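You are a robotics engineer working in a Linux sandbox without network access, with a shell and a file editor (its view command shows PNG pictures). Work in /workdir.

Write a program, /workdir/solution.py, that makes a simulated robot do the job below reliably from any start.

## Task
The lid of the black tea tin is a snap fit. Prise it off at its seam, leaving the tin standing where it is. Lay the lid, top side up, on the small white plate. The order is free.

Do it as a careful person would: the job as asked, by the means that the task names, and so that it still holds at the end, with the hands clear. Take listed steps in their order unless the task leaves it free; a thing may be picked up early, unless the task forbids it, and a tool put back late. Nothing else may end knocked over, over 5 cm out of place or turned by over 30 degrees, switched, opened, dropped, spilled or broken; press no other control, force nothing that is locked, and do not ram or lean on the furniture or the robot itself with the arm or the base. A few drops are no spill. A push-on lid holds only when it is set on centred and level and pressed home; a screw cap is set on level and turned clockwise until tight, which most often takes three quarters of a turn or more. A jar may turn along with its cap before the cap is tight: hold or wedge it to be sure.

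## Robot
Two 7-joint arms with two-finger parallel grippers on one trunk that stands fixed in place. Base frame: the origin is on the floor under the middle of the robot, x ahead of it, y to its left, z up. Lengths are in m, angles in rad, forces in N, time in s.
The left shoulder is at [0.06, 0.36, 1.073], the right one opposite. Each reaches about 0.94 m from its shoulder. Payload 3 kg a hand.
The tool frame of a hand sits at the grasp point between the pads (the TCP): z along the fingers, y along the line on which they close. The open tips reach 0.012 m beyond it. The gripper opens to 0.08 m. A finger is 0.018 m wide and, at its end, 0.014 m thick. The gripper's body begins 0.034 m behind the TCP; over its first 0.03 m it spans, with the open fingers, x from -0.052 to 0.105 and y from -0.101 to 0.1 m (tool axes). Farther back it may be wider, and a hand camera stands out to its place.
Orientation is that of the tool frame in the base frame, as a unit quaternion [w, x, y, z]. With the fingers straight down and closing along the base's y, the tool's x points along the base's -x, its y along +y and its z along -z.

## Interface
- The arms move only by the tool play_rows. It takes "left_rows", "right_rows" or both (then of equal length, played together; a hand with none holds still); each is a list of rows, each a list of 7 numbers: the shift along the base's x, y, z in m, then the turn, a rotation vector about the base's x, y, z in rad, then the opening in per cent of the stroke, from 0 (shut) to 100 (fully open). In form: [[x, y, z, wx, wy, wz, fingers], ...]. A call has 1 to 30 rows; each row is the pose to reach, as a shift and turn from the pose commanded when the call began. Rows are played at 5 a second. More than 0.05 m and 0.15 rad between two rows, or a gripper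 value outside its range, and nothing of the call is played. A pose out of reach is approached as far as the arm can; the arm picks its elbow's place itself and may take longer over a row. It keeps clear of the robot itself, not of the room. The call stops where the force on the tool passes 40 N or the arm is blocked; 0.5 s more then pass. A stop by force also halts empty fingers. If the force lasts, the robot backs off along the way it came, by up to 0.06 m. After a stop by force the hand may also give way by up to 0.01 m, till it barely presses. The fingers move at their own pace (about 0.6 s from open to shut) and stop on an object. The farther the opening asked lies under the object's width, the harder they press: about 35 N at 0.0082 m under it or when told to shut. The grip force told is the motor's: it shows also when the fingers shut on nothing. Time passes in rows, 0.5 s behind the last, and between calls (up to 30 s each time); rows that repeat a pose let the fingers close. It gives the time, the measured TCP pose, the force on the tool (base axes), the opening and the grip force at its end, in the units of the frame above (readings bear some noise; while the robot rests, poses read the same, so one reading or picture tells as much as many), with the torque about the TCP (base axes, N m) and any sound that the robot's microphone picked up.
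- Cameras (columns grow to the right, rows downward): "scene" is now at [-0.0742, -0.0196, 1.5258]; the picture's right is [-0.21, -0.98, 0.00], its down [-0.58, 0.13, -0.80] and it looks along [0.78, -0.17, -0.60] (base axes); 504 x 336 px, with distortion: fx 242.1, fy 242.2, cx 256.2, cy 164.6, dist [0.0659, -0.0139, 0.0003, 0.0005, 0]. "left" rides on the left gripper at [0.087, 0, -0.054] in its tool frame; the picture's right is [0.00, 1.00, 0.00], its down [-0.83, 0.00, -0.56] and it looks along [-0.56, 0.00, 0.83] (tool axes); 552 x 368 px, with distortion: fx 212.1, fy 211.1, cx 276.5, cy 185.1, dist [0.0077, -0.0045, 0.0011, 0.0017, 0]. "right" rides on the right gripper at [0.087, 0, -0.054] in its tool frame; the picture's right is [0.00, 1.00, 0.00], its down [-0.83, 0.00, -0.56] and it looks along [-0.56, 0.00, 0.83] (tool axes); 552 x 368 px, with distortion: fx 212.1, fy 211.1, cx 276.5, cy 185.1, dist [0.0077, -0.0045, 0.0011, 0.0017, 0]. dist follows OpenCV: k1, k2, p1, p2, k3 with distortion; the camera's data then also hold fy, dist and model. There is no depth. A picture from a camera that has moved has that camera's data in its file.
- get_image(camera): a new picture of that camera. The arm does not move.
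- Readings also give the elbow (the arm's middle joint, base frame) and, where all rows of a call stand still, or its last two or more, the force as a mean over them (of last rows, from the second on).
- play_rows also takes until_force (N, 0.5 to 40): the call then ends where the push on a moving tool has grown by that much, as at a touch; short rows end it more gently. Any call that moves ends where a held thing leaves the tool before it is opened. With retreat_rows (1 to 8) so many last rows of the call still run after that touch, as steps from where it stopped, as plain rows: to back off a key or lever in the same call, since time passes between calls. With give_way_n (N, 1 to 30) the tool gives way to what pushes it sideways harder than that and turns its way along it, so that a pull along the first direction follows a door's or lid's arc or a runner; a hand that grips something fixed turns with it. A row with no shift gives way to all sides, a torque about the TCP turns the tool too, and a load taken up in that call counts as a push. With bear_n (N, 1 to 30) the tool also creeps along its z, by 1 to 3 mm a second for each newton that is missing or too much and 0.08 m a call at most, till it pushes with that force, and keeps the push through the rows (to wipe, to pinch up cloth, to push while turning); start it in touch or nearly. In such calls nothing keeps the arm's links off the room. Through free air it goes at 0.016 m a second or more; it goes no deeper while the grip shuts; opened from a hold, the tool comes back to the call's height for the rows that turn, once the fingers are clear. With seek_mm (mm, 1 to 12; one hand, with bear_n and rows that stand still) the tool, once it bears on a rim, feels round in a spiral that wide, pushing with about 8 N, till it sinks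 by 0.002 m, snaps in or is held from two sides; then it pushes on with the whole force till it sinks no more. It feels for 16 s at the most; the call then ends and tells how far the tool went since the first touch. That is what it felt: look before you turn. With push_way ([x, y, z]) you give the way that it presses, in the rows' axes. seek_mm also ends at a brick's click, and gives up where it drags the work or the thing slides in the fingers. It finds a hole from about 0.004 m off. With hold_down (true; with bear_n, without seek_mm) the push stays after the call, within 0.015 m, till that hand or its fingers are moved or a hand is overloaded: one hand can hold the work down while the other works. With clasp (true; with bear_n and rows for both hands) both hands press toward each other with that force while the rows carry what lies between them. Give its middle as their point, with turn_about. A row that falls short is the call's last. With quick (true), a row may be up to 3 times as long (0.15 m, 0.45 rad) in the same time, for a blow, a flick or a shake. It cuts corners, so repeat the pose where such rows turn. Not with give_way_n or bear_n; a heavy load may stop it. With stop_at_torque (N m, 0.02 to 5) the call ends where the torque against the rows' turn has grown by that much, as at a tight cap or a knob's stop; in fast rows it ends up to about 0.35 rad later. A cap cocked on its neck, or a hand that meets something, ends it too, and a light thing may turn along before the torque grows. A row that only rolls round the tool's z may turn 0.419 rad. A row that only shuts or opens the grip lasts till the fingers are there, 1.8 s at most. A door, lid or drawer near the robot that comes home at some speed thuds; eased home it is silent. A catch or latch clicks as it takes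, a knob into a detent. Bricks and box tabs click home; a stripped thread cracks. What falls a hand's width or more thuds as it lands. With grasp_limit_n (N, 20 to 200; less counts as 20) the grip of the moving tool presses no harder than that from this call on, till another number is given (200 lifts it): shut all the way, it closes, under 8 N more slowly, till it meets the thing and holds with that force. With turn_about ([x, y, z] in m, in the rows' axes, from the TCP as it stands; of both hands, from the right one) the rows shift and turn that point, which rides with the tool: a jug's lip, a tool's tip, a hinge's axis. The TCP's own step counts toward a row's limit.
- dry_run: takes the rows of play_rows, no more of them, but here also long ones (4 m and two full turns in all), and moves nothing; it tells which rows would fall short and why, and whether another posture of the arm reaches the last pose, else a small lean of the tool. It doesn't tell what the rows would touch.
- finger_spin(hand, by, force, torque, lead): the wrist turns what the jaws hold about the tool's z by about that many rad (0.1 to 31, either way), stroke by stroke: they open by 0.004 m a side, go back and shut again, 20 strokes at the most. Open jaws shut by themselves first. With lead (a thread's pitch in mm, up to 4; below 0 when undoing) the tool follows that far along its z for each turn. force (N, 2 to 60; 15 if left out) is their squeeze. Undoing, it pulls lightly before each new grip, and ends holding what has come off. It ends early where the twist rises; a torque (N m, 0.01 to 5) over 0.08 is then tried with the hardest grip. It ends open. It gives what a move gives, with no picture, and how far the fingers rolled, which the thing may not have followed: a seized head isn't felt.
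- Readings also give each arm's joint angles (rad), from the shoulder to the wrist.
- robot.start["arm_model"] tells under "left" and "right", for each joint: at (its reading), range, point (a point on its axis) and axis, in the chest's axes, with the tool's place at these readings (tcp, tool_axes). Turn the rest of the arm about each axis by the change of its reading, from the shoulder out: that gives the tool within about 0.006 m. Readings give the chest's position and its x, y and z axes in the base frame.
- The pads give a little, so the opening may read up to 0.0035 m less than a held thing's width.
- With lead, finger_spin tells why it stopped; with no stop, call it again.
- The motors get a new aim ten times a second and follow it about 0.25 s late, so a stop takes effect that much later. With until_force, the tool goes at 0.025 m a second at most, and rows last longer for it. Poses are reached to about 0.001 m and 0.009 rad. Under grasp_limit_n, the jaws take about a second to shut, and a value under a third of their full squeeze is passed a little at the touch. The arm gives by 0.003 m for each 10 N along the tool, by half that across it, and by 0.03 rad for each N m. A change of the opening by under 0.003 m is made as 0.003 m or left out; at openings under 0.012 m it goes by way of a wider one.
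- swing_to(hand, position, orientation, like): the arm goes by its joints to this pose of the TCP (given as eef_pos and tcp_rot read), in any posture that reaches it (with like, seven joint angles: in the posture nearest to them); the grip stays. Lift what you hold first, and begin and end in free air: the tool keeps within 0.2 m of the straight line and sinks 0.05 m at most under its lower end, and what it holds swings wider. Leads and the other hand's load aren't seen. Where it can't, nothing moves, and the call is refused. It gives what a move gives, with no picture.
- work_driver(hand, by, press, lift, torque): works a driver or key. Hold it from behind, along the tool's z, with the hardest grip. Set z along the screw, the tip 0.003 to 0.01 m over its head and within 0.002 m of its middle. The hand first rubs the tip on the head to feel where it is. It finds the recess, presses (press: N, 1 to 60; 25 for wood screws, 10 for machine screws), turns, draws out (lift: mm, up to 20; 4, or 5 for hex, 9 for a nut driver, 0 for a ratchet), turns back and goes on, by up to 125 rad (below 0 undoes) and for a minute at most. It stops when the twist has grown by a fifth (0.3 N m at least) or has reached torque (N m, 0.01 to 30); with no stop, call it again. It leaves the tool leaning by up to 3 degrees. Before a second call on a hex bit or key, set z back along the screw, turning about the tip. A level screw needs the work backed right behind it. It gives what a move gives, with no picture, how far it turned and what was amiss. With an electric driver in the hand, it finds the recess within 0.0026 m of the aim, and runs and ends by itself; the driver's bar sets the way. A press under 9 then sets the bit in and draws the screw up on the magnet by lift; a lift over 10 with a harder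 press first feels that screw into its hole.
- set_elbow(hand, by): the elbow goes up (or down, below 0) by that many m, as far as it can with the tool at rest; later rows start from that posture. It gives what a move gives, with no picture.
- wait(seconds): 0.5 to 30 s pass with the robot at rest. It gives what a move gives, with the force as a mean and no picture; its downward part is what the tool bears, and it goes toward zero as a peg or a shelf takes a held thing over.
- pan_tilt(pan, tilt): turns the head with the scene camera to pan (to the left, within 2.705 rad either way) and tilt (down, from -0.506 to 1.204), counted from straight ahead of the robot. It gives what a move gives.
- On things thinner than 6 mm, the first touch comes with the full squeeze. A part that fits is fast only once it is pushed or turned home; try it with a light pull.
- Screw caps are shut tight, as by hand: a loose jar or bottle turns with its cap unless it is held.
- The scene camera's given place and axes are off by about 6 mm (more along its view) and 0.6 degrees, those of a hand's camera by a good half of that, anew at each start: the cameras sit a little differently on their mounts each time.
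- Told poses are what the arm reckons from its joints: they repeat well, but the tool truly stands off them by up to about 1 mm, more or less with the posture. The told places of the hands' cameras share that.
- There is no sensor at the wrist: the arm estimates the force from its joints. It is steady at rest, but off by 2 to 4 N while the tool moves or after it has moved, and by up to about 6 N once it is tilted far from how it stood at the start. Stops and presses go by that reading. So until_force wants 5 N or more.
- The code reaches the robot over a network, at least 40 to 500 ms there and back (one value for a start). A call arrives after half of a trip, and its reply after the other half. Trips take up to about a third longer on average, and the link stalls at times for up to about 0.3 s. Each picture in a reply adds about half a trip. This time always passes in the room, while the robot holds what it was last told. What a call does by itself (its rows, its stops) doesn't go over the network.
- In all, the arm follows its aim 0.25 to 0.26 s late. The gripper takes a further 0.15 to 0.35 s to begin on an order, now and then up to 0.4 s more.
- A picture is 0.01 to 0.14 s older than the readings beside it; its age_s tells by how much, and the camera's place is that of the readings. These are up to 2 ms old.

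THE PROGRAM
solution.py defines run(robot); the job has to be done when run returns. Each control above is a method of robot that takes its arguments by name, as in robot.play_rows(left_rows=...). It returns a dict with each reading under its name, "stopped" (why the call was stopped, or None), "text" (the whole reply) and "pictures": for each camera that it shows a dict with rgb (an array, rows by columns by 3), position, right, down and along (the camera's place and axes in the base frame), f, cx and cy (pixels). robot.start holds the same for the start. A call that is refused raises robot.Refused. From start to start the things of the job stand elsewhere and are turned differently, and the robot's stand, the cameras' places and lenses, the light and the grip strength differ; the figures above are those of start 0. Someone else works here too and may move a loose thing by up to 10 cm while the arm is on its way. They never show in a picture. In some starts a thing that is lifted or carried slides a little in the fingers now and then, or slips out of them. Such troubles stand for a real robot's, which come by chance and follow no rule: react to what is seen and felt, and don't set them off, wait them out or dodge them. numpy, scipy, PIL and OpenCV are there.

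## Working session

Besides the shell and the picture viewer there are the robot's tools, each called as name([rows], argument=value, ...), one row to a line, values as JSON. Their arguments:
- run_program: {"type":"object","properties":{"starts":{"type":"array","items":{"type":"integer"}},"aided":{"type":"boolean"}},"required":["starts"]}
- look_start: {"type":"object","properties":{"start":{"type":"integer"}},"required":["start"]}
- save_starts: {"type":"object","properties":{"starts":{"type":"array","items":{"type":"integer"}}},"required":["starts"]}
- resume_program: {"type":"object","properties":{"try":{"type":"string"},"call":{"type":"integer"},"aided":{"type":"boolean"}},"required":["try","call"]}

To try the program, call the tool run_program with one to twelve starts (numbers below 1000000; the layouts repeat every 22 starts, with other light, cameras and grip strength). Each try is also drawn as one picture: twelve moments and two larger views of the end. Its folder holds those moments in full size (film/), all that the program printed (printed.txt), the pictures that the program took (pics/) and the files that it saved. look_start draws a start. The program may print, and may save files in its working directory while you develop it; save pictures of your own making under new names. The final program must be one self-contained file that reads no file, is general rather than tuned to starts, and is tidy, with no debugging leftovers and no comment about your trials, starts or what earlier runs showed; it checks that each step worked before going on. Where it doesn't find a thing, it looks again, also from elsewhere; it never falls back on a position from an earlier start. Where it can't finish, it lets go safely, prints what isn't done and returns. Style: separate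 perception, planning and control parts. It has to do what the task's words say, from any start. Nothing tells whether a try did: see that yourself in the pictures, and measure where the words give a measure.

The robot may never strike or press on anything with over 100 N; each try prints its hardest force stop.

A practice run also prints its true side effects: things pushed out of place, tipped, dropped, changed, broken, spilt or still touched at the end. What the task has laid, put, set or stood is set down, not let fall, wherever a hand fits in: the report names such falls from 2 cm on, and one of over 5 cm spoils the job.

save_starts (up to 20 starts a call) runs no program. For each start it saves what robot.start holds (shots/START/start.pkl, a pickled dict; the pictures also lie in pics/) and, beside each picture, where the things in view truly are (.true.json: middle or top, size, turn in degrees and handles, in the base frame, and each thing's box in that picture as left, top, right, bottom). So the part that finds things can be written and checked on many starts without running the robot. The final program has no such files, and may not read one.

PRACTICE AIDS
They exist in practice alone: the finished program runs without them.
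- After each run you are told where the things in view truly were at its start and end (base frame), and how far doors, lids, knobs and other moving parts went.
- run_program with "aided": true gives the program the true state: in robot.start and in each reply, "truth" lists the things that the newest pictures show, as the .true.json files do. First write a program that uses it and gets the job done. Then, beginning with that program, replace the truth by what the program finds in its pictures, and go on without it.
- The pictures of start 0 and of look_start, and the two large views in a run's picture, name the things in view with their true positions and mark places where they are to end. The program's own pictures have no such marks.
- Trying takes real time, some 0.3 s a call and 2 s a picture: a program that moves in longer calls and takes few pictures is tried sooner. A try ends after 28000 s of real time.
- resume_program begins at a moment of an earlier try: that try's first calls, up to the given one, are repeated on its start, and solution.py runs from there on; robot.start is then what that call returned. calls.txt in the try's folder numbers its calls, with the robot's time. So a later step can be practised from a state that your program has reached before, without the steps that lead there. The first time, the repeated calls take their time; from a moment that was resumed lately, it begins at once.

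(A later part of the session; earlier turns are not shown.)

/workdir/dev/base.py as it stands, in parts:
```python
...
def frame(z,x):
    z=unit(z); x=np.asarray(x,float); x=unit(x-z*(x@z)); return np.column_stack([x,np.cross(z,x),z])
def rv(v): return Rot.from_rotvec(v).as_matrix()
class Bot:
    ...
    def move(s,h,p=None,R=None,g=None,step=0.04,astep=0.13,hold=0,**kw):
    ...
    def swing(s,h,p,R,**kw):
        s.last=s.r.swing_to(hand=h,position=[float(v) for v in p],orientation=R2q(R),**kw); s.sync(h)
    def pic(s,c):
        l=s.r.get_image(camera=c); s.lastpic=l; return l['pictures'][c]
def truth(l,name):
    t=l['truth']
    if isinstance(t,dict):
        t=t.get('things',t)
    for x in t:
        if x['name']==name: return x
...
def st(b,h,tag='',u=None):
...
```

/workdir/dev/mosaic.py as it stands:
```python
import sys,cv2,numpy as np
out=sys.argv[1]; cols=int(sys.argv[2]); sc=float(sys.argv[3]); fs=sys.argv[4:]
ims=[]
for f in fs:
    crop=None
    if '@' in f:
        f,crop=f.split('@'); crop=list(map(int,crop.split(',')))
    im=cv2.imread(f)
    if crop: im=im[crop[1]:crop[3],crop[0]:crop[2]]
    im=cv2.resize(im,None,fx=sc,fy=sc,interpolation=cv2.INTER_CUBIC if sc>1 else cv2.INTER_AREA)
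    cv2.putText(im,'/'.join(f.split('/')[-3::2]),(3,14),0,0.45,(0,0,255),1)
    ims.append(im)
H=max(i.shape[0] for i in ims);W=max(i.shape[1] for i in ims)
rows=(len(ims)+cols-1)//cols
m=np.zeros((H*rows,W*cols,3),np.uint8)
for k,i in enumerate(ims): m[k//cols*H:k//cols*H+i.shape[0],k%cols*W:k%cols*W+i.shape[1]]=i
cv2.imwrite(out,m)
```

```bash
cd /workdir; ls; ls dev runs; cat dev/base.py; cat dev/pr.sh
```

```text
dev
pics
runs
shots
solution.py
start0
dev:
base.py
e1.py
e10.py
e11.py
e12.py
e13.py
e14.py
e15.py
e2.py
e3.py
e4.py
e5.py
e6.py
e7.py
e8.py
e9.py
mosaic.py
pr.sh

runs:
002_start1
004_start0
005_start4
006_start4
007_start4
008_start4
009_start4
010_start4
011_start4
012_start4
013_start4
014_start4
015_start4
016_start4
017_start4
018_start4
019_start4
020_start4
021_start4
import numpy as np, cv2, time, pickle
from scipy.spatial.transform import Rotation as Rot
np.set_printoptions(precision=4, suppress=True, linewidth=160)
def unit(v):
    v=np.asarray(v,float); return v/np.linalg.norm(v)
def q2R(q): return Rot.from_quat([q[1],q[2],q[3],q[0]]).as_matrix()
def R2q(R):
    q=Rot.from_matrix(R).as_quat(); return [float(q[3]),float(q[0]),float(q[1]),float(q[2])]
def frame(z,x):
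    z=unit(z); x=np.asarray(x,float); x=unit(x-z*(x@z)); return np.column_stack([x,np.cross(z,x),z])
def rv(v): return Rot.from_rotvec(v).as_matrix()
class Bot:
    def __init__(s,robot):
        s.r=robot; s.last=robot.start; s.p={}; s.R={}; s.g={}
        for h in('left','right'):
            s.sync(h); s.g[h]=min(100,s.last[h+'_opening']/0.08*100)
    def sync(s,h):
        s.p[h]=np.array(s.last[h+'_eef_pos']); s.R[h]=q2R(s.last[h+'_tcp_rot'])
    def show(s,h,tag=''):
        l=s.last
        print(tag,h,'t',l['clock'],'p',l[h+'_eef_pos'],'cmd',s.p[h],'F',l[h+'_wrist_force'],'T',l[h+'_torque'],'o',l[h+'_opening'],'gf',l[h+'_grasp_force'],'stop',l['stopped'],[x for x in l['text'].split('\n') if 'ound' in x or 'hear' in x])
    def move(s,h,p=None,R=None,g=None,step=0.04,astep=0.13,hold=0,**kw):
        p=s.p[h] if p is None else np.asarray(p,float); R=s.R[h] if R is None else R
        if g is not None: s.g[h]=g
        while True:
            d=p-s.p[h]; w=Rot.from_matrix(R@s.R[h].T).as_rotvec()
            n=max(1,int(np.ceil(max(np.linalg.norm(d)/step,np.linalg.norm(w)/astep)-1e-6)))
            m=min(n,30-hold)
            rows=[[*map(float,d*k/n),*map(float,w*k/n),float(s.g[h])] for k in range(1,m+1)]
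            if m==n: rows+=[rows[-1]]*hold
            s.last=s.r.play_rows(**{h+'_rows':rows},**kw)
            if s.last['stopped']:
                s.sync(h); return False
            s.p[h]=s.p[h]+d*m/n; s.R[h]=rv(w*m/n)@s.R[h]
            if m==n: return True
    def swing(s,h,p,R,**kw):
        s.last=s.r.swing_to(hand=h,position=[float(v) for v in p],orientation=R2q(R),**kw); s.sync(h)
    def pic(s,c):
        l=s.r.get_image(camera=c); s.lastpic=l; return l['pictures'][c]
def truth(l,name):
    t=l['truth']
    if isinstance(t,dict):
        t=t.get('things',t)
    for x in t:
        if x['name']==name: return x
up=np.array([0,0,1.])
def tt(b,names=('tea tin','lid')):
    for nme in names:
        t=truth(b.last,nme)
        if t: print('     ',nme,t['centre'],'yaw',t['yaw'],'tilt',t['tilt'],t['foot_top_z'],end='')
    print()
def short(b,h,tag=''):
    l=b.last
    extra=[x for x in l['text'].split('\n') if not x.startswith(('left','right','chest','head','clock'))]
    print(tag,'t',l['clock'],'p',l[h+'_eef_pos'],'cmd',b.p[h],'F',l[h+'_wrist_force'],'T',l[h+'_torque'],'o',l[h+'_opening'],'gf',l[h+'_grasp_force'],[e[:70] for e in extra])
def st(b,h,tag='',u=None):
    l=b.last
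    ex=[x[:30] for x in l['text'].split('\n') if not x.startswith(('left','right','chest','head','clock'))]
    F=np.array(l[h+'_wrist_force']);T=np.array(l[h+'_torque']); e=(np.array(l[h+'_eef_pos'])-b.p[h])*1000
    w=Rot.from_matrix(q2R(l[h+'_tcp_rot'])@b.R[h].T).as_rotvec()
    if u is not None:
        B=np.array([u,np.cross(up,u),up]); F=B@F;T=B@T;e=B@e;w=B@w
    s=''
    for nme in('tea tin','lid'):
        t=truth(l,nme)
        if t: s+=' | %d %d %d y%d t%d'%(*[round(v*1000) for v in t['centre']],t['yaw'],t['tilt'])
    print('%s z%.4f e(%.1f %.1f %.1f) w%.3f F(%.1f %.1f %.1f) T(%.2f %.2f %.2f) o%.1f g%.0f'%(tag,l[h+'_eef_pos'][2],*e,w[1],*F,*T,l[h+'_opening']*1000,l[h+'_grasp_force'])+s,*ex)
#!/bin/bash
d=$(ls -d /workdir/runs/*/ | sort | tail -${1:-1})
for x in $d; do echo == $x; cut -c1-${2:-210} $x/printed.txt; done
```

```bash
cd /workdir; python3 -c "
import pickle,json
s=pickle.load(open('shots/4/start.pkl','rb'))
print(s.keys())
print(json.dumps(s['arm_model'],indent=0)[:3500].replace('\n',' '))
print(s['text'][:3000])
"; cat shots/4/pics/*scene*.true.json
```

```text
dict_keys(['stopped', 'text', 'clock', 'left_eef_pos', 'left_tcp_rot', 'left_wrist_force', 'left_torque', 'left_opening', 'left_grasp_force', 'left_joint angles', 'left_elbow', 'right_eef_pos', 'right_tcp_rot', 'right_wrist_force', 'right_torque', 'right_opening', 'right_grasp_force', 'right_joint angles', 'right_elbow', 'chest position', 'chest axes', 'head pan, tilt', 'pictures', 'arm_model'])
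{ "left": { "at": [ 0.19111, -0.26669, 0.15097, 2.17363, 0.04189, 1.23168, 0.32254 ], "range": [ [ -2.86234, 2.86234 ], [ -1.72788, 1.72788 ], [ -2.86234, 2.86234 ], [ 0.10472, 3.03687 ], [ -2.86234, 2.86234 ], [ -0.57596, 3.12414 ], [ -3.64774, 2.07694 ] ], "point": [ [ 0.06, 0.36, 0.0 ], [ 0.06, 0.36, 0.0 ], [ -0.0218, 0.3758, 0.3048 ], [ 0.0531, 0.3487, 0.3263 ], [ 0.4215, 0.2218, 0.2764 ], [ 0.4215, 0.2218, 0.2764 ], [ 0.5049, 0.1939, 0.1694 ] ], "axis": [ [ 0.0, 0.0, -1.0 ], [ 0.1899, 0.9818, 0.0 ], [ 0.2587, -0.0501, -0.9647 ], [ 0.3303, 0.9431, 0.0397 ], [ -0.8944, 0.2993, 0.3324 ], [ 0.3173, 0.9483, 0.0001 ], [ -0.0003, -0.0001, 1.0 ] ], "slides": [ false, false, false, false, false, false, false ], "tcp": [ 0.505, 0.1939, 0.0694 ], "tool_axes": [ [ -1.0, 0.0004, -0.0003 ], [ 0.0004, 1.0, 0.0001 ], [ 0.0003, 0.0001, -1.0 ] ] }, "right": { "at": [ 0.14102, -0.33702, 0.09041, 2.11307, 0.03037, 1.3638, 0.22009 ], "range": [ [ -2.86234, 2.86234 ], [ -1.72788, 1.72788 ], [ -2.86234, 2.86234 ], [ 0.10472, 3.03687 ], [ -2.86234, 2.86234 ], [ -0.57596, 3.12414 ], [ -3.64774, 2.07694 ] ], "point": [ [ 0.06, -0.36, 0.0 ], [ 0.06, -0.36, 0.0 ], [ -0.0435, -0.3747, 0.2982 ], [ 0.0323, -0.3564, 0.3254 ], [ 0.415, -0.2682, 0.3274 ], [ 0.415, -0.2682, 0.3274 ], [ 0.5009, -0.249, 0.2204 ] ], "axis": [ [ 0.0, 0.0, 1.0 ], [ -0.1405, 0.9901, 0.0 ], [ -0.3274, -0.0465, 0.9437 ], [ -0.2243, 0.9741, -0.0299 ], [ 0.9552, 0.2136, -0.205 ], [ -0.2183, 0.9759, -0.0002 ], [ 0.0006, -0.0001, -1.0 ] ], "slides": [ false, false, false, false, false, false, false ], "tcp": [ 0.501, -0.249, 0.1204 ], "tool_axes": [ [ -1.0, -0.0001, -0.0005 ], [ -0.0001, 1.0, -0.0001 ], [ 0.0006, -0.0001, -1.0 ] ] } }
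clock: 0.0
left_eef_pos: [0.5051, 0.1939, 1.1425]
left_tcp_rot: [0.0, 0.0, 1.0, 0.0]
left_wrist_force: [0.0, 0.0, 0.0]
left_torque: [0.0, 0.0, 0.0]
left_opening: 0.0802
left_grasp_force: 0.0
left_joint angles: [0.19, -0.267, 0.152, 2.173, 0.042, 1.232, 0.323]
left_elbow: [0.0529, 0.3488, 1.3989]
right_eef_pos: [0.501, -0.2491, 1.1933]
right_tcp_rot: [0.0, 0.0, 1.0, 0.0]
right_wrist_force: [0.0, 0.0, 0.0]
right_torque: [0.0, 0.0, 0.0]
right_opening: 0.0802
right_grasp_force: 0.1
right_joint angles: [0.141, -0.337, 0.091, 2.114, 0.03, 1.363, 0.22]
right_elbow: [0.0322, -0.3559, 1.3983]
chest position: [0.0003, 0.0001, 1.0729]
chest axes: [[1.0, -0.0002, 0.0], [0.0002, 1.0, 0.0], [0.0, 0.0, 1.0]]
head pan, tilt: [-0.023, 0.463]
{"time_s": 0.0, "things": [{"name": "tea tin", "centre": [0.644, -0.127, 0.946], "size": [0.074, 0.074, 0.113], "yaw": 33.0, "tilt": 0, "foot_top_z": [0.89, 1.003], "box": [272, 213, 298, 242]}, {"name": "lid", "centre": [0.644, -0.127, 0.997], "size": [0.082, 0.082, 0.018], "yaw": 33.0, "tilt": 0, "foot_top_z": [0.988, 1.006], "box": [272, 203, 298, 222]}, {"name": "side plate", "centre": [0.823, 0.273, 0.9], "size": [0.2, 0.197, 0.02], "yaw": 82.0, "tilt": 0, "foot_top_z": [0.89, 0.91], "box": [171, 196, 215, 218]}, {"name": "gas range oven dial", "centre": [0.555, 0.447, 0.803], "handles": [[0.555, 0.447, 0.803]], "moves": "turns", "axis": [1.0, 0.0, 0.0], "pivot": [0.569, 0.447, 0.803], "now": 0.0, "shut_open": [0.0, 260.0], "box": [127, 266, 139, 280]}, {"name": "table spoon", "centre": [0.802, -0.192, 0.895], "size": [0.034, 0.178, 0.01], "yaw": -90.0, "tilt": 0, "foot_top_z": [0.89, 0.9], "box": [287, 196, 298, 221]}]}
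```

```bash
cd /workdir; cat dev/e4.py | head -80; echo ------; cat runs/007_start4/printed.txt | cut -c1-230; cat runs/007_start4/calls.txt | cut -c1-200 | head -40
```

```text
def run(robot):
    b=Bot(robot); b.g['left']=0
    t=truth(robot.start,'lid'); c=np.array(t['centre']); yaw=np.radians(t['yaw'])
    a=(yaw+np.pi/4)%(np.pi/2)-np.pi/4
    n=np.array([np.cos(a),np.sin(a),0]); m=np.cross(up,n)
    base=np.array([c[0],c[1],0.89])
    h='right'
    th=np.radians(35)
    zr=n*np.cos(th)-up*np.sin(th)
    RR=frame(zr,up)
    pr=base+up*0.085-n*0.07-m*0.015
    b.swing(h,pr-n*0.04+up*0.08,RR); short(b,h)
    b.move(h,pr,RR,g=0,hold=3); short(b,h)
    b.move(h,pr+n*0.04,step=0.002,until_force=6); short(b,h,'touch'); tt(b)
    print('dist',(base-np.array(b.last[h+'_eef_pos']))@n); b.pic(h)
    for k in range(16):
        b.move(h,b.p[h]+up*0.002,step=0.002,hold=1); short(b,h,'up'); print(b.last['left_wrist_force'],end=''); tt(b)
        if k%4==3: b.pic(h)
    b.move(h,b.p[h]-n*0.03,step=0.01); short(b,h); tt(b); b.pic(h); b.pic('left')
------
 t 15.6 p [0.5584, -0.1995, 1.0553] cmd [ 0.5584 -0.1995  1.0553] F [-0.3, -1.5, 1.7] T [0.2, 0.11, 0.03] o 0.0802 gf 0.1 []
 t 17.5 p [0.5932, -0.1781, 0.9744] cmd [ 0.5925 -0.1777  0.975 ] F [-1.4, -1.5, 0.7] T [0.32, -0.05, -0.12] o 0.0 gf 17.5 []
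touch t 20.9 p [0.6102, -0.1666, 0.9743] cmd [ 0.6102 -0.1666  0.9743] F [-1.8, -1.6, 0.9] T [0.1, -0.06, -0.06] o 0.0 gf 16.7 ['stopped in row 13 (right hand): the force on the tool changed by as mu']
      tea tin [0.645, -0.126, 0.947] yaw 33.0 tilt 0 [0.89, 1.003]      lid [0.646, -0.125, 0.997] yaw 33.0 tilt 0 [0.988, 1.006]
dist 0.04907610041520502
up t 22.4 p [0.6104, -0.1667, 0.9765] cmd [ 0.6102 -0.1666  0.9763] F [-1.6, -1.6, 0.1] T [0.21, -0.11, -0.1] o 0.0 gf 16.6 []
[-1.5, -1.6, -1.2]      tea tin [0.645, -0.125, 0.947] yaw 33.0 tilt 0 [0.89, 1.003]      lid [0.646, -0.125, 0.997] yaw 33.0 tilt 0 [0.988, 1.006]
up t 23.6 p [0.6103, -0.1669, 0.9783] cmd [ 0.6102 -0.1666  0.9783] F [-0.4, -1.7, -0.4] T [0.27, -0.08, -0.14] o 0.0 gf 16.9 []
[-1.1, -2.0, -1.3]      tea tin [0.645, -0.125, 0.947] yaw 33.0 tilt 0 [0.89, 1.003]      lid [0.646, -0.125, 0.997] yaw 33.0 tilt 0 [0.988, 1.006]
up t 24.7 p [0.6104, -0.1667, 0.9804] cmd [ 0.6102 -0.1666  0.9803] F [-0.7, -1.8, 0.6] T [0.3, 0.02, -0.14] o 0.0 gf 17.4 []
[-1.5, -1.4, -1.3]      tea tin [0.645, -0.125, 0.947] yaw 33.0 tilt 0 [0.89, 1.003]      lid [0.646, -0.125, 0.997] yaw 33.0 tilt 0 [0.988, 1.006]
up t 25.9 p [0.6105, -0.1669, 0.9824] cmd [ 0.6102 -0.1666  0.9823] F [-1.0, -1.1, 0.8] T [0.25, -0.04, -0.14] o 0.0 gf 17.2 []
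[-1.1, -1.7, -1.3]      tea tin [0.645, -0.125, 0.947] yaw 33.0 tilt 0 [0.89, 1.003]      lid [0.646, -0.125, 0.997] yaw 33.0 tilt 0 [0.988, 1.006]
up t 27.4 p [0.6104, -0.1669, 0.9845] cmd [ 0.6102 -0.1666  0.9843] F [-0.6, -1.3, 0.6] T [0.27, -0.1, -0.03] o 0.0 gf 17.4 []
[-1.1, -1.6, -1.3]      tea tin [0.645, -0.125, 0.947] yaw 33.0 tilt 0 [0.89, 1.003]      lid [0.646, -0.125, 0.997] yaw 33.0 tilt 0 [0.988, 1.006]
up t 28.6 p [0.6103, -0.1666, 0.9863] cmd [ 0.6102 -0.1666  0.9863] F [-1.2, -2.2, -1.5] T [0.3, -0.16, 0.01] o 0.0 gf 17.1 []
[-0.6, -1.3, -0.9]      tea tin [0.646, -0.125, 0.947] yaw 33.0 tilt 0 [0.89, 1.003]      lid [0.646, -0.125, 0.997] yaw 33.0 tilt 0 [0.988, 1.007]
up t 29.7 p [0.6101, -0.1669, 0.9875] cmd [ 0.6102 -0.1666  0.9883] F [-2.4, -2.2, -3.8] T [0.3, -0.07, -0.08] o 0.0 gf 17.4 []
[1.6, -1.2, 0.0]      tea tin [0.646, -0.125, 0.947] yaw 33.0 tilt 1 [0.89, 1.004]      lid [0.646, -0.125, 0.998] yaw 33.0 tilt 1 [0.988, 1.007]
up t 30.9 p [0.6102, -0.167, 0.9892] cmd [ 0.6102 -0.1666  0.9903] F [-2.3, -2.5, -6.0] T [0.26, 0.0, 0.07] o 0.0 gf 17.5 []
[1.5, -0.7, 0.8]      tea tin [0.646, -0.125, 0.948] yaw 33.0 tilt 1 [0.891, 1.005]      lid [0.647, -0.124, 0.999] yaw 33.0 tilt 1 [0.989, 1.009]
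up t 32.5 p [0.6104, -0.1662, 0.991] cmd [ 0.6102 -0.1666  0.9923] F [-3.8, -2.5, -7.3] T [0.33, 0.06, -0.01] o 0.0 gf 17.3 []
[2.0, 0.7, 2.0]      tea tin [0.647, -0.125, 0.949] yaw 34.0 tilt 2 [0.891, 1.007]      lid [0.647, -0.123, 1.0] yaw 34.0 tilt 2 [0.989, 1.011]
up t 33.6 p [0.6104, -0.166, 0.995] cmd [ 0.6102 -0.1666  0.9943] F [-2.9, -2.6, -0.2] T [0.31, -0.16, -0.11] o 0.0 gf 17.0 ['heard: pop']
[-1.2, 0.1, -1.3]      tea tin [0.645, -0.125, 0.947] yaw 33.0 tilt 0 [0.89, 1.004]      lid [0.646, -0.124, 1.002] yaw 33.0 tilt 7 [0.987, 1.017]
up t 34.8 p [0.6103, -0.1661, 0.9966] cmd [ 0.6102 -0.1666  0.9963] F [-2.5, -2.0, 0.0] T [0.3, -0.19, -0.23] o 0.0 gf 16.9 []
[-1.5, 0.0, -2.2]      tea tin [0.645, -0.125, 0.947] yaw 33.0 tilt 0 [0.89, 1.004]      lid [0.646, -0.124, 1.003] yaw 33.0 tilt 8 [0.987, 1.019]
up t 35.9 p [0.6104, -0.166, 0.9988] cmd [ 0.6102 -0.1666  0.9983] F [-2.1, -1.8, -0.7] T [0.32, -0.13, -0.26] o 0.0 gf 17.4 []
[-1.8, -0.1, -2.5]      tea tin [0.645, -0.125, 0.947] yaw 33.0 tilt 0 [0.89, 1.004]      lid [0.646, -0.124, 1.003] yaw 33.0 tilt 10 [0.987, 1.019]
up t 37.5 p [0.6103, -0.1661, 1.0004] cmd [ 0.6102 -0.1666  1.0003] F [-2.4, -2.1, 0.3] T [0.3, -0.06, -0.2] o 0.0 gf 17.0 []
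[-1.7, -0.1, -2.6]      tea tin [0.645, -0.125, 0.947] yaw 33.0 tilt 0 [0.89, 1.004]      lid [0.647, -0.124, 1.004] yaw 33.0 tilt 11 [0.987, 1.021]
up t 38.7 p [0.6104, -0.1661, 1.0026] cmd [ 0.6102 -0.1666  1.0023] F [-2.1, -1.7, 1.6] T [0.1, -0.04, -0.24] o 0.0 gf 17.0 []
[-1.7, -0.1, -2.6]      tea tin [0.646, -0.125, 0.947] yaw 33.0 tilt 0 [0.89, 1.004]      lid [0.647, -0.123, 1.005] yaw 33.0 tilt 13 [0.987, 1.023]
up t 39.8 p [0.6104, -0.1661, 1.0044] cmd [ 0.6102 -0.1666  1.0043] F [-0.6, -2.2, 0.7] T [0.14, -0.04, -0.12] o 0.0 gf 17.4 []
[-1.8, -0.1, -2.5]      tea tin [0.646, -0.125, 0.947] yaw 33.0 tilt 0 [0.89, 1.004]      lid [0.647, -0.123, 1.005] yaw 33.0 tilt 14 [0.987, 1.024]
up t 41.0 p [0.6103, -0.166, 1.0063] cmd [ 0.6102 -0.1666  1.0063] F [-1.3, -1.9, 0.2] T [0.21, -0.13, -0.07] o 0.0 gf 17.0 []
[-1.6, -0.1, -2.5]      tea tin [0.646, -0.125, 0.947] yaw 33.0 tilt 0 [0.89, 1.004]      lid [0.648, -0.123, 1.006] yaw 33.0 tilt 15 [0.987, 1.026]
 t 42.7 p [0.5849, -0.1834, 1.0068] cmd [ 0.585  -0.1829  1.0063] F [-1.1, 0.0, 0.1] T [0.18, -0.04, -0.12] o 0.0 gf 16.7 []
      tea tin [0.645, -0.125, 0.947] yaw 33.0 tilt 0 [0.89, 1.004]      lid [0.648, -0.123, 1.005] yaw 34.0 tilt 13 [0.987, 1.023]
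1 4.0 s swing_to
2 5.4 s play_rows
3 5.6 s get_image
4 9.3 s play_rows
5 11.5 s play_rows
6 11.7 s get_image
7 15.6 s swing_to
8 17.5 s play_rows
9 20.9 s play_rows
10 21.1 s get_image
11 22.4 s play_rows
12 23.6 s play_rows
13 24.7 s play_rows
14 25.9 s play_rows
15 26.1 s get_image
16 27.4 s play_rows
17 28.6 s play_rows
18 29.7 s play_rows
19 30.9 s play_rows
20 31.2 s get_image
21 32.5 s play_rows
22 33.6 s play_rows
23 34.8 s play_rows
24 35.9 s play_rows
25 36.2 s get_image
26 37.5 s play_rows
27 38.7 s play_rows
28 39.8 s play_rows
29 41.0 s play_rows
30 41.2 s get_image
31 42.7 s play_rows
32 43.0 s get_image
33 43.4 s get_image
```

View /workdir/runs/007_start4/film.png

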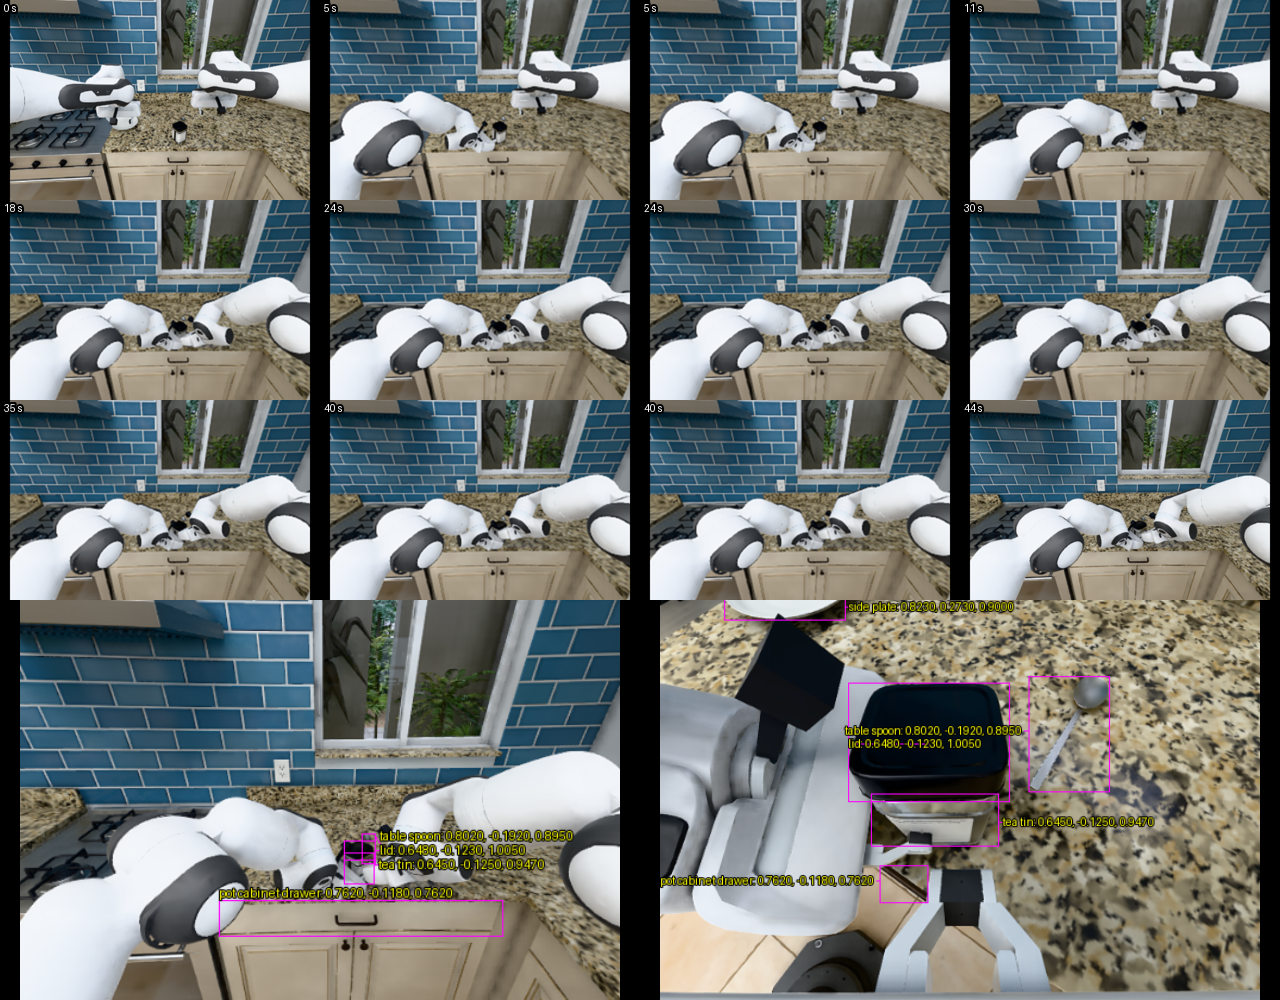

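```bash
cd /workdir; cat > dev/e16.py <<'EOF'
def run(robot):
    b=Bot(robot); h='right'
    t=truth(robot.start,'lid'); c=np.array(t['centre']); yaw=np.radians(t['yaw'])
    rad=np.arctan2(c[1]+0.36,c[0]-0.06)
    a=rad+(yaw-rad+np.pi/4)%(np.pi/2)-np.pi/4
    n=np.array([np.cos(a),np.sin(a),0]); m=np.cross(up,n)
    base=np.array([c[0],c[1],0.0])
    th=np.radians(0)
    RR=frame(n*np.cos(th)-up*np.sin(th),up)
    pr=base+up*0.974-n*0.024
    b.swing(h,pr-n*0.08+up*0.06,RR); st(b,h,'swing',n); print(b.last[h+'_joint angles'],b.last[h+'_elbow'])
    b.move(h,pr-n*0.06,RR,hold=1); st(b,h,'pre',n); b.pic(h)
    b.move(h,pr,RR,step=0.01,hold=2); st(b,h,'in',n); b.pic(h)
    b.move(h,pr+up*0.004,RR,hold=2); st(b,h,'up',n)
    b.move(h,g=0,hold=5); st(b,h,'shut',n); b.pic(h)
    b.move(h,b.p[h]-up*0.002,hold=2); st(b,h,'press',n)
    p0=b.p[h].copy(); R0=b.R[h].copy()
    piv=-n*0.004+up*0.009
    for k in range(1,16):
        Q=rv(m*np.radians(2*k))
        b.move(h,p0+piv-Q@piv,Q@R0,hold=2); st(b,h,'rot%d'%(2*k),n)
        if 'pop' in b.last['text']: break
    b.pic(h); b.pic('scene')
EOF
cat dev/base.py dev/e16.py > solution.py
```

```text
(no output)
```

run_program(starts=[4], aided=true)

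```text
start 4: the program ran to its end; ended at 21 s after 15 calls; force stops 0; side effects: tea tin is still touched; tea tin/cap is still touched; picture: runs/022_start4/film.png
truly, at the start (base frame, m): tea tin middle [0.644, -0.127, 0.946], turned 33.0 degrees; lid middle [0.644, -0.127, 0.997], turned 33.0 degrees; side plate middle [0.823, 0.273, 0.9], turned 82.0 degrees; gas range oven dial middle [0.555, 0.447, 0.803], turned to 0.0 degrees (shut 0.0, open 260.0); table spoon middle [0.802, -0.192, 0.895], turned -90.0 degrees
truly, at the end (base frame, m): tea tin middle [0.644, -0.127, 0.946], turned 33.0 degrees; lid middle [0.644, -0.127, 0.997], turned 33.0 degrees; side plate middle [0.823, 0.273, 0.9], turned 82.0 degrees; table spoon middle [0.802, -0.192, 0.895], turned -90.0 degrees; pot cabinet drawer middle [0.762, -0.118, 0.762], slid to 0.0 (shut 0.0, open 0.39); gas range oven dial middle [0.555, 0.447, 0.803], turned to 0.0 degrees (shut 0.0, open 260.0)
truly, parts that move: gas range oven dial turns from 0 (shut) to 260 (open) degrees: 0 at the start, 0 to 0 on the way, 0 at the end; pot cabinet drawer slides from 0 (shut) to 390 (open) mm: 0 at the start, 0 to 0 on the way, 0 at the end
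swing z1.0336 e(0.0 0.0 0.0) w0.000 F(-2.3 -2.4 0.5) T(0.09 -0.06 0.11) o80.2 g0 | 644 -127 946 y33 t0 | 644 -127 997 y33 t0
[1.56, -0.468, -1.368, 2.644, 2.705, 0.855, -0.185] [0.14, -0.4882, 1.3629]
pre z0.9745 e(0.5 -0.2 0.5) w-0.000 F(-2.0 -2.0 1.5) T(0.16 -0.06 -0.03) o80.2 g0 | 644 -127 946 y33 t0 | 644 -127 997 y33 t0
in z0.9739 e(0.5 -0.5 -0.1) w-0.000 F(-2.8 -1.3 1.7) T(0.10 0.06 -0.04) o80.2 g0 | 644 -127 946 y33 t0 | 644 -127 997 y33 t0
up z0.9782 e(0.1 -0.0 0.2) w-0.000 F(-2.3 -2.0 -0.2) T(0.08 -0.29 0.14) o80.2 g0 | 644 -127 946 y33 t0 | 644 -127 997 y33 t0
shut z0.9784 e(0.2 0.1 0.4) w-0.000 F(-2.1 -2.2 -0.2) T(0.12 -0.29 0.17) o73.3 g27 | 644 -127 947 y33 t0 | 644 -127 997 y33 t0
press z0.9783 e(0.2 0.1 2.3) w-0.004 F(-3.5 -2.3 6.8) T(0.09 -0.15 0.28) o73.3 g27 | 644 -127 946 y33 t0 | 644 -127 997 y33 t0
rot2 z0.9786 e(0.5 0.2 2.7) w-0.006 F(-3.7 -1.7 6.2) T(0.02 -0.26 0.21) o73.3 g27 | 644 -127 947 y33 t0 | 644 -127 997 y33 t0
rot4 z0.9787 e(0.8 0.1 3.0) w-0.017 F(0.0 -1.1 8.4) T(0.16 -0.23 0.06) o73.3 g27 | 644 -127 946 y33 t0 | 644 -127 997 y33 t0
rot6 z0.9789 e(1.3 0.2 3.3) w-0.015 F(-0.1 -0.7 8.5) T(0.19 -0.43 0.03) o73.3 g26 | 644 -127 946 y33 t0 | 644 -127 997 y33 t0
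rot8 z0.9791 e(1.6 0.2 3.6) w-0.014 F(-1.0 -0.6 7.6) T(0.04 -0.31 -0.05) o73.3 g26 | 644 -127 946 y33 t0 | 644 -127 997 y33 t1 heard: pop
```

```bash
cd /workdir; ls runs/022_start4/pics; python3 dev/mosaic.py /tmp/m.png 2 1.2 runs/022_start4/pics/*.png
```

```text
000_left.json
000_left.png
000_right.json
000_right.png
000_scene.json
000_scene.png
004_right.json
004_right.png
006_right.json
006_right.png
010_right.json
010_right.png
017_right.json
017_right.png
018_scene.json
018_scene.png
```

View /tmp/m.png

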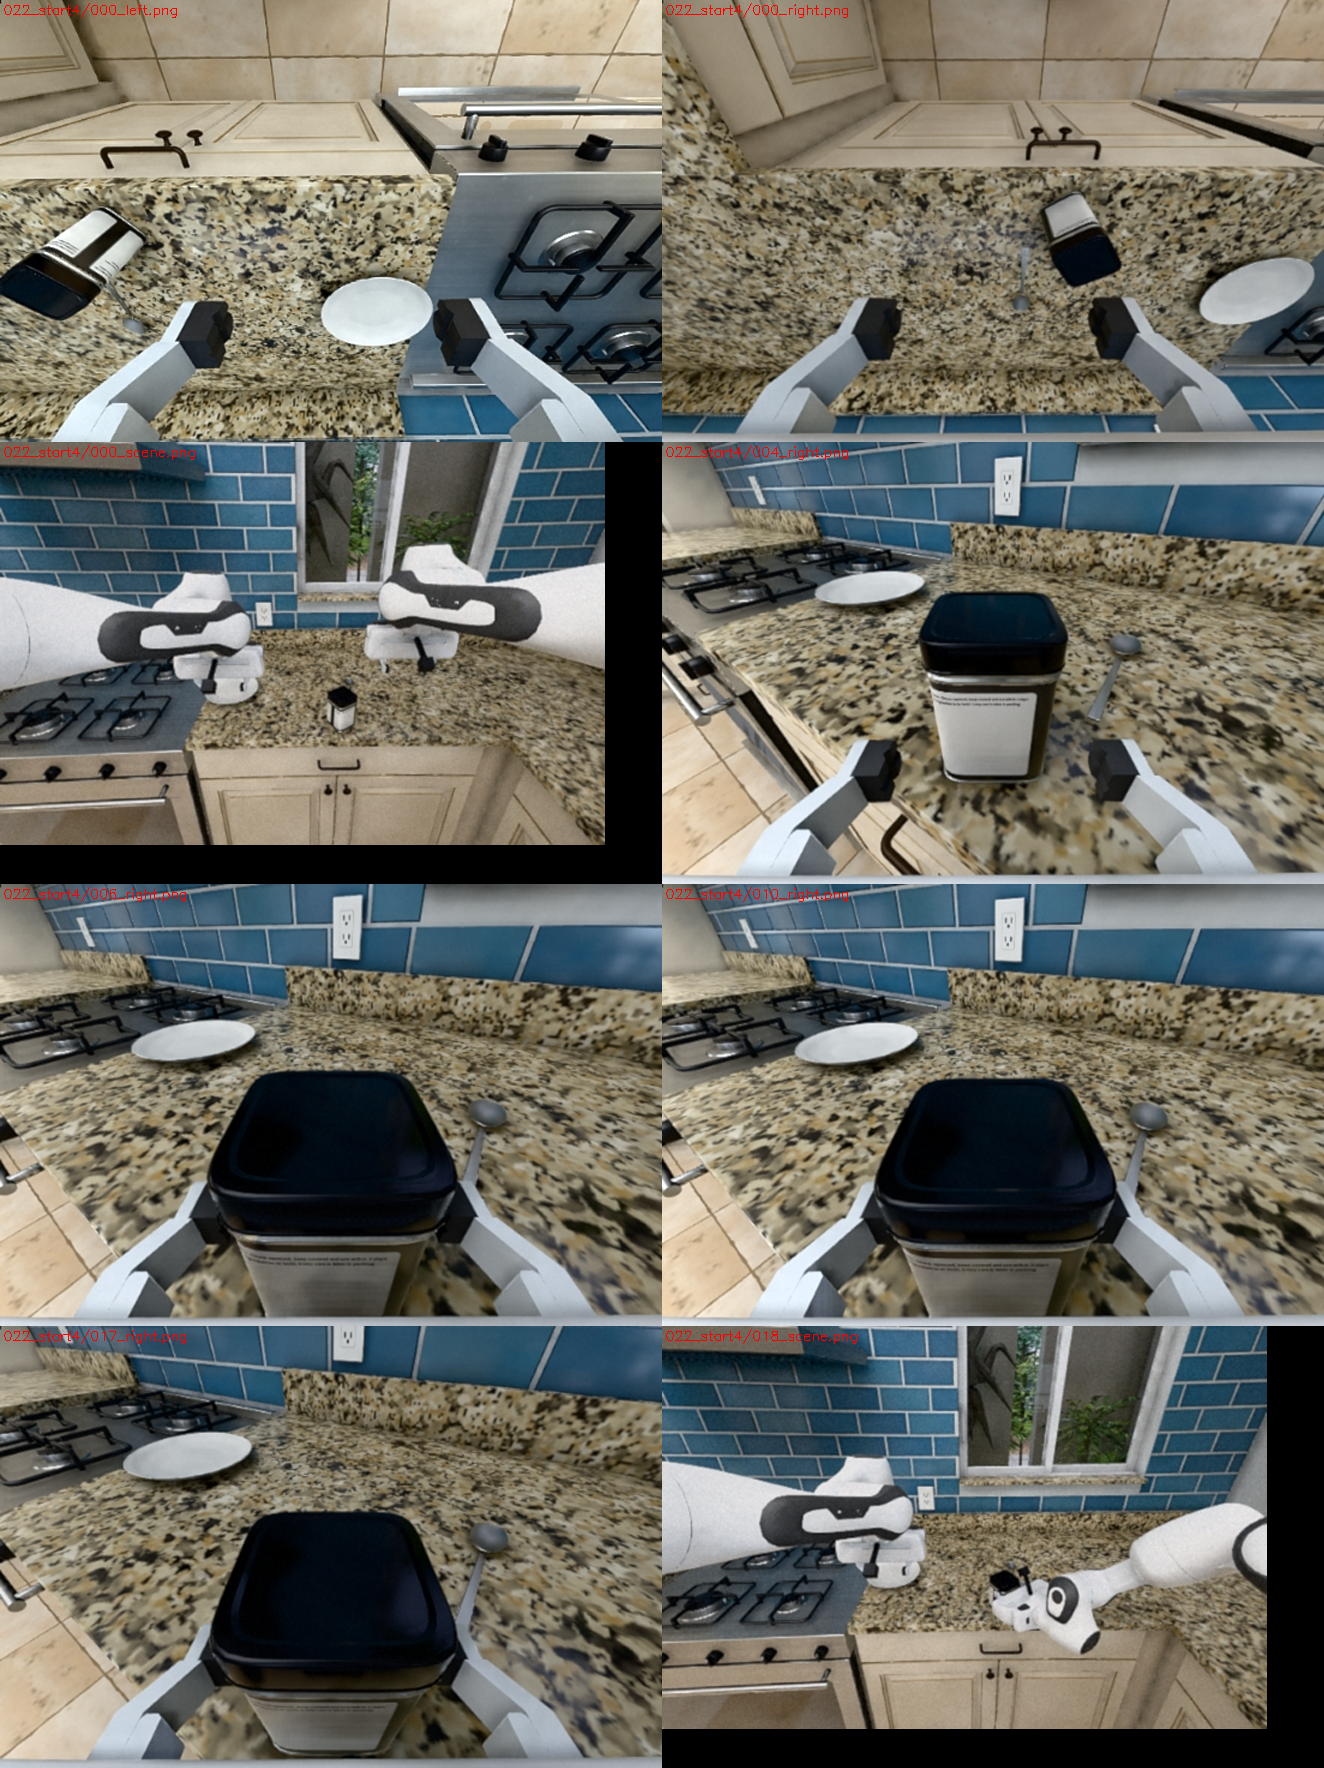

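```bash
cd /workdir; cat > dev/e17.py <<'EOF'
def run(robot):
    b=Bot(robot); h='right'
    t=truth(robot.start,'lid'); c=np.array(t['centre']); yaw=np.radians(t['yaw'])
    rad=np.arctan2(c[1]+0.36,c[0]-0.06)
    a=rad+(yaw-rad+np.pi/4)%(np.pi/2)-np.pi/4
    n=np.array([np.cos(a),np.sin(a),0]); m=np.cross(up,n)
    base=np.array([c[0],c[1],0.0])
    th=np.radians(0)
    RR=frame(n*np.cos(th)-up*np.sin(th),up)
    pr=base+up*0.974-n*0.024
    b.swing(h,pr-n*0.08+up*0.06,RR)
    b.move(h,pr-n*0.06,RR,hold=1)
    b.move(h,pr,RR,step=0.01,hold=2)
    b.move(h,pr+up*0.004,RR,hold=2)
    b.move(h,g=0,hold=5); st(b,h,'shut',n)
    b.move(h,b.p[h]-up*0.002,hold=2); st(b,h,'press',n)
    p0=b.p[h].copy(); R0=b.R[h].copy()
    piv=-n*0.004+up*0.009
    for k in range(1,16):
        Q=rv(m*np.radians(2*k))
        b.move(h,p0+piv-Q@piv,Q@R0,hold=2)
        if 'pop' in b.last['text'] or k%3==0: st(b,h,'rot%d'%(2*k),n)
        if 'pop' in b.last['text']: break
EOF
cat dev/base.py dev/e17.py > solution.py
```

```text
(no output)
```

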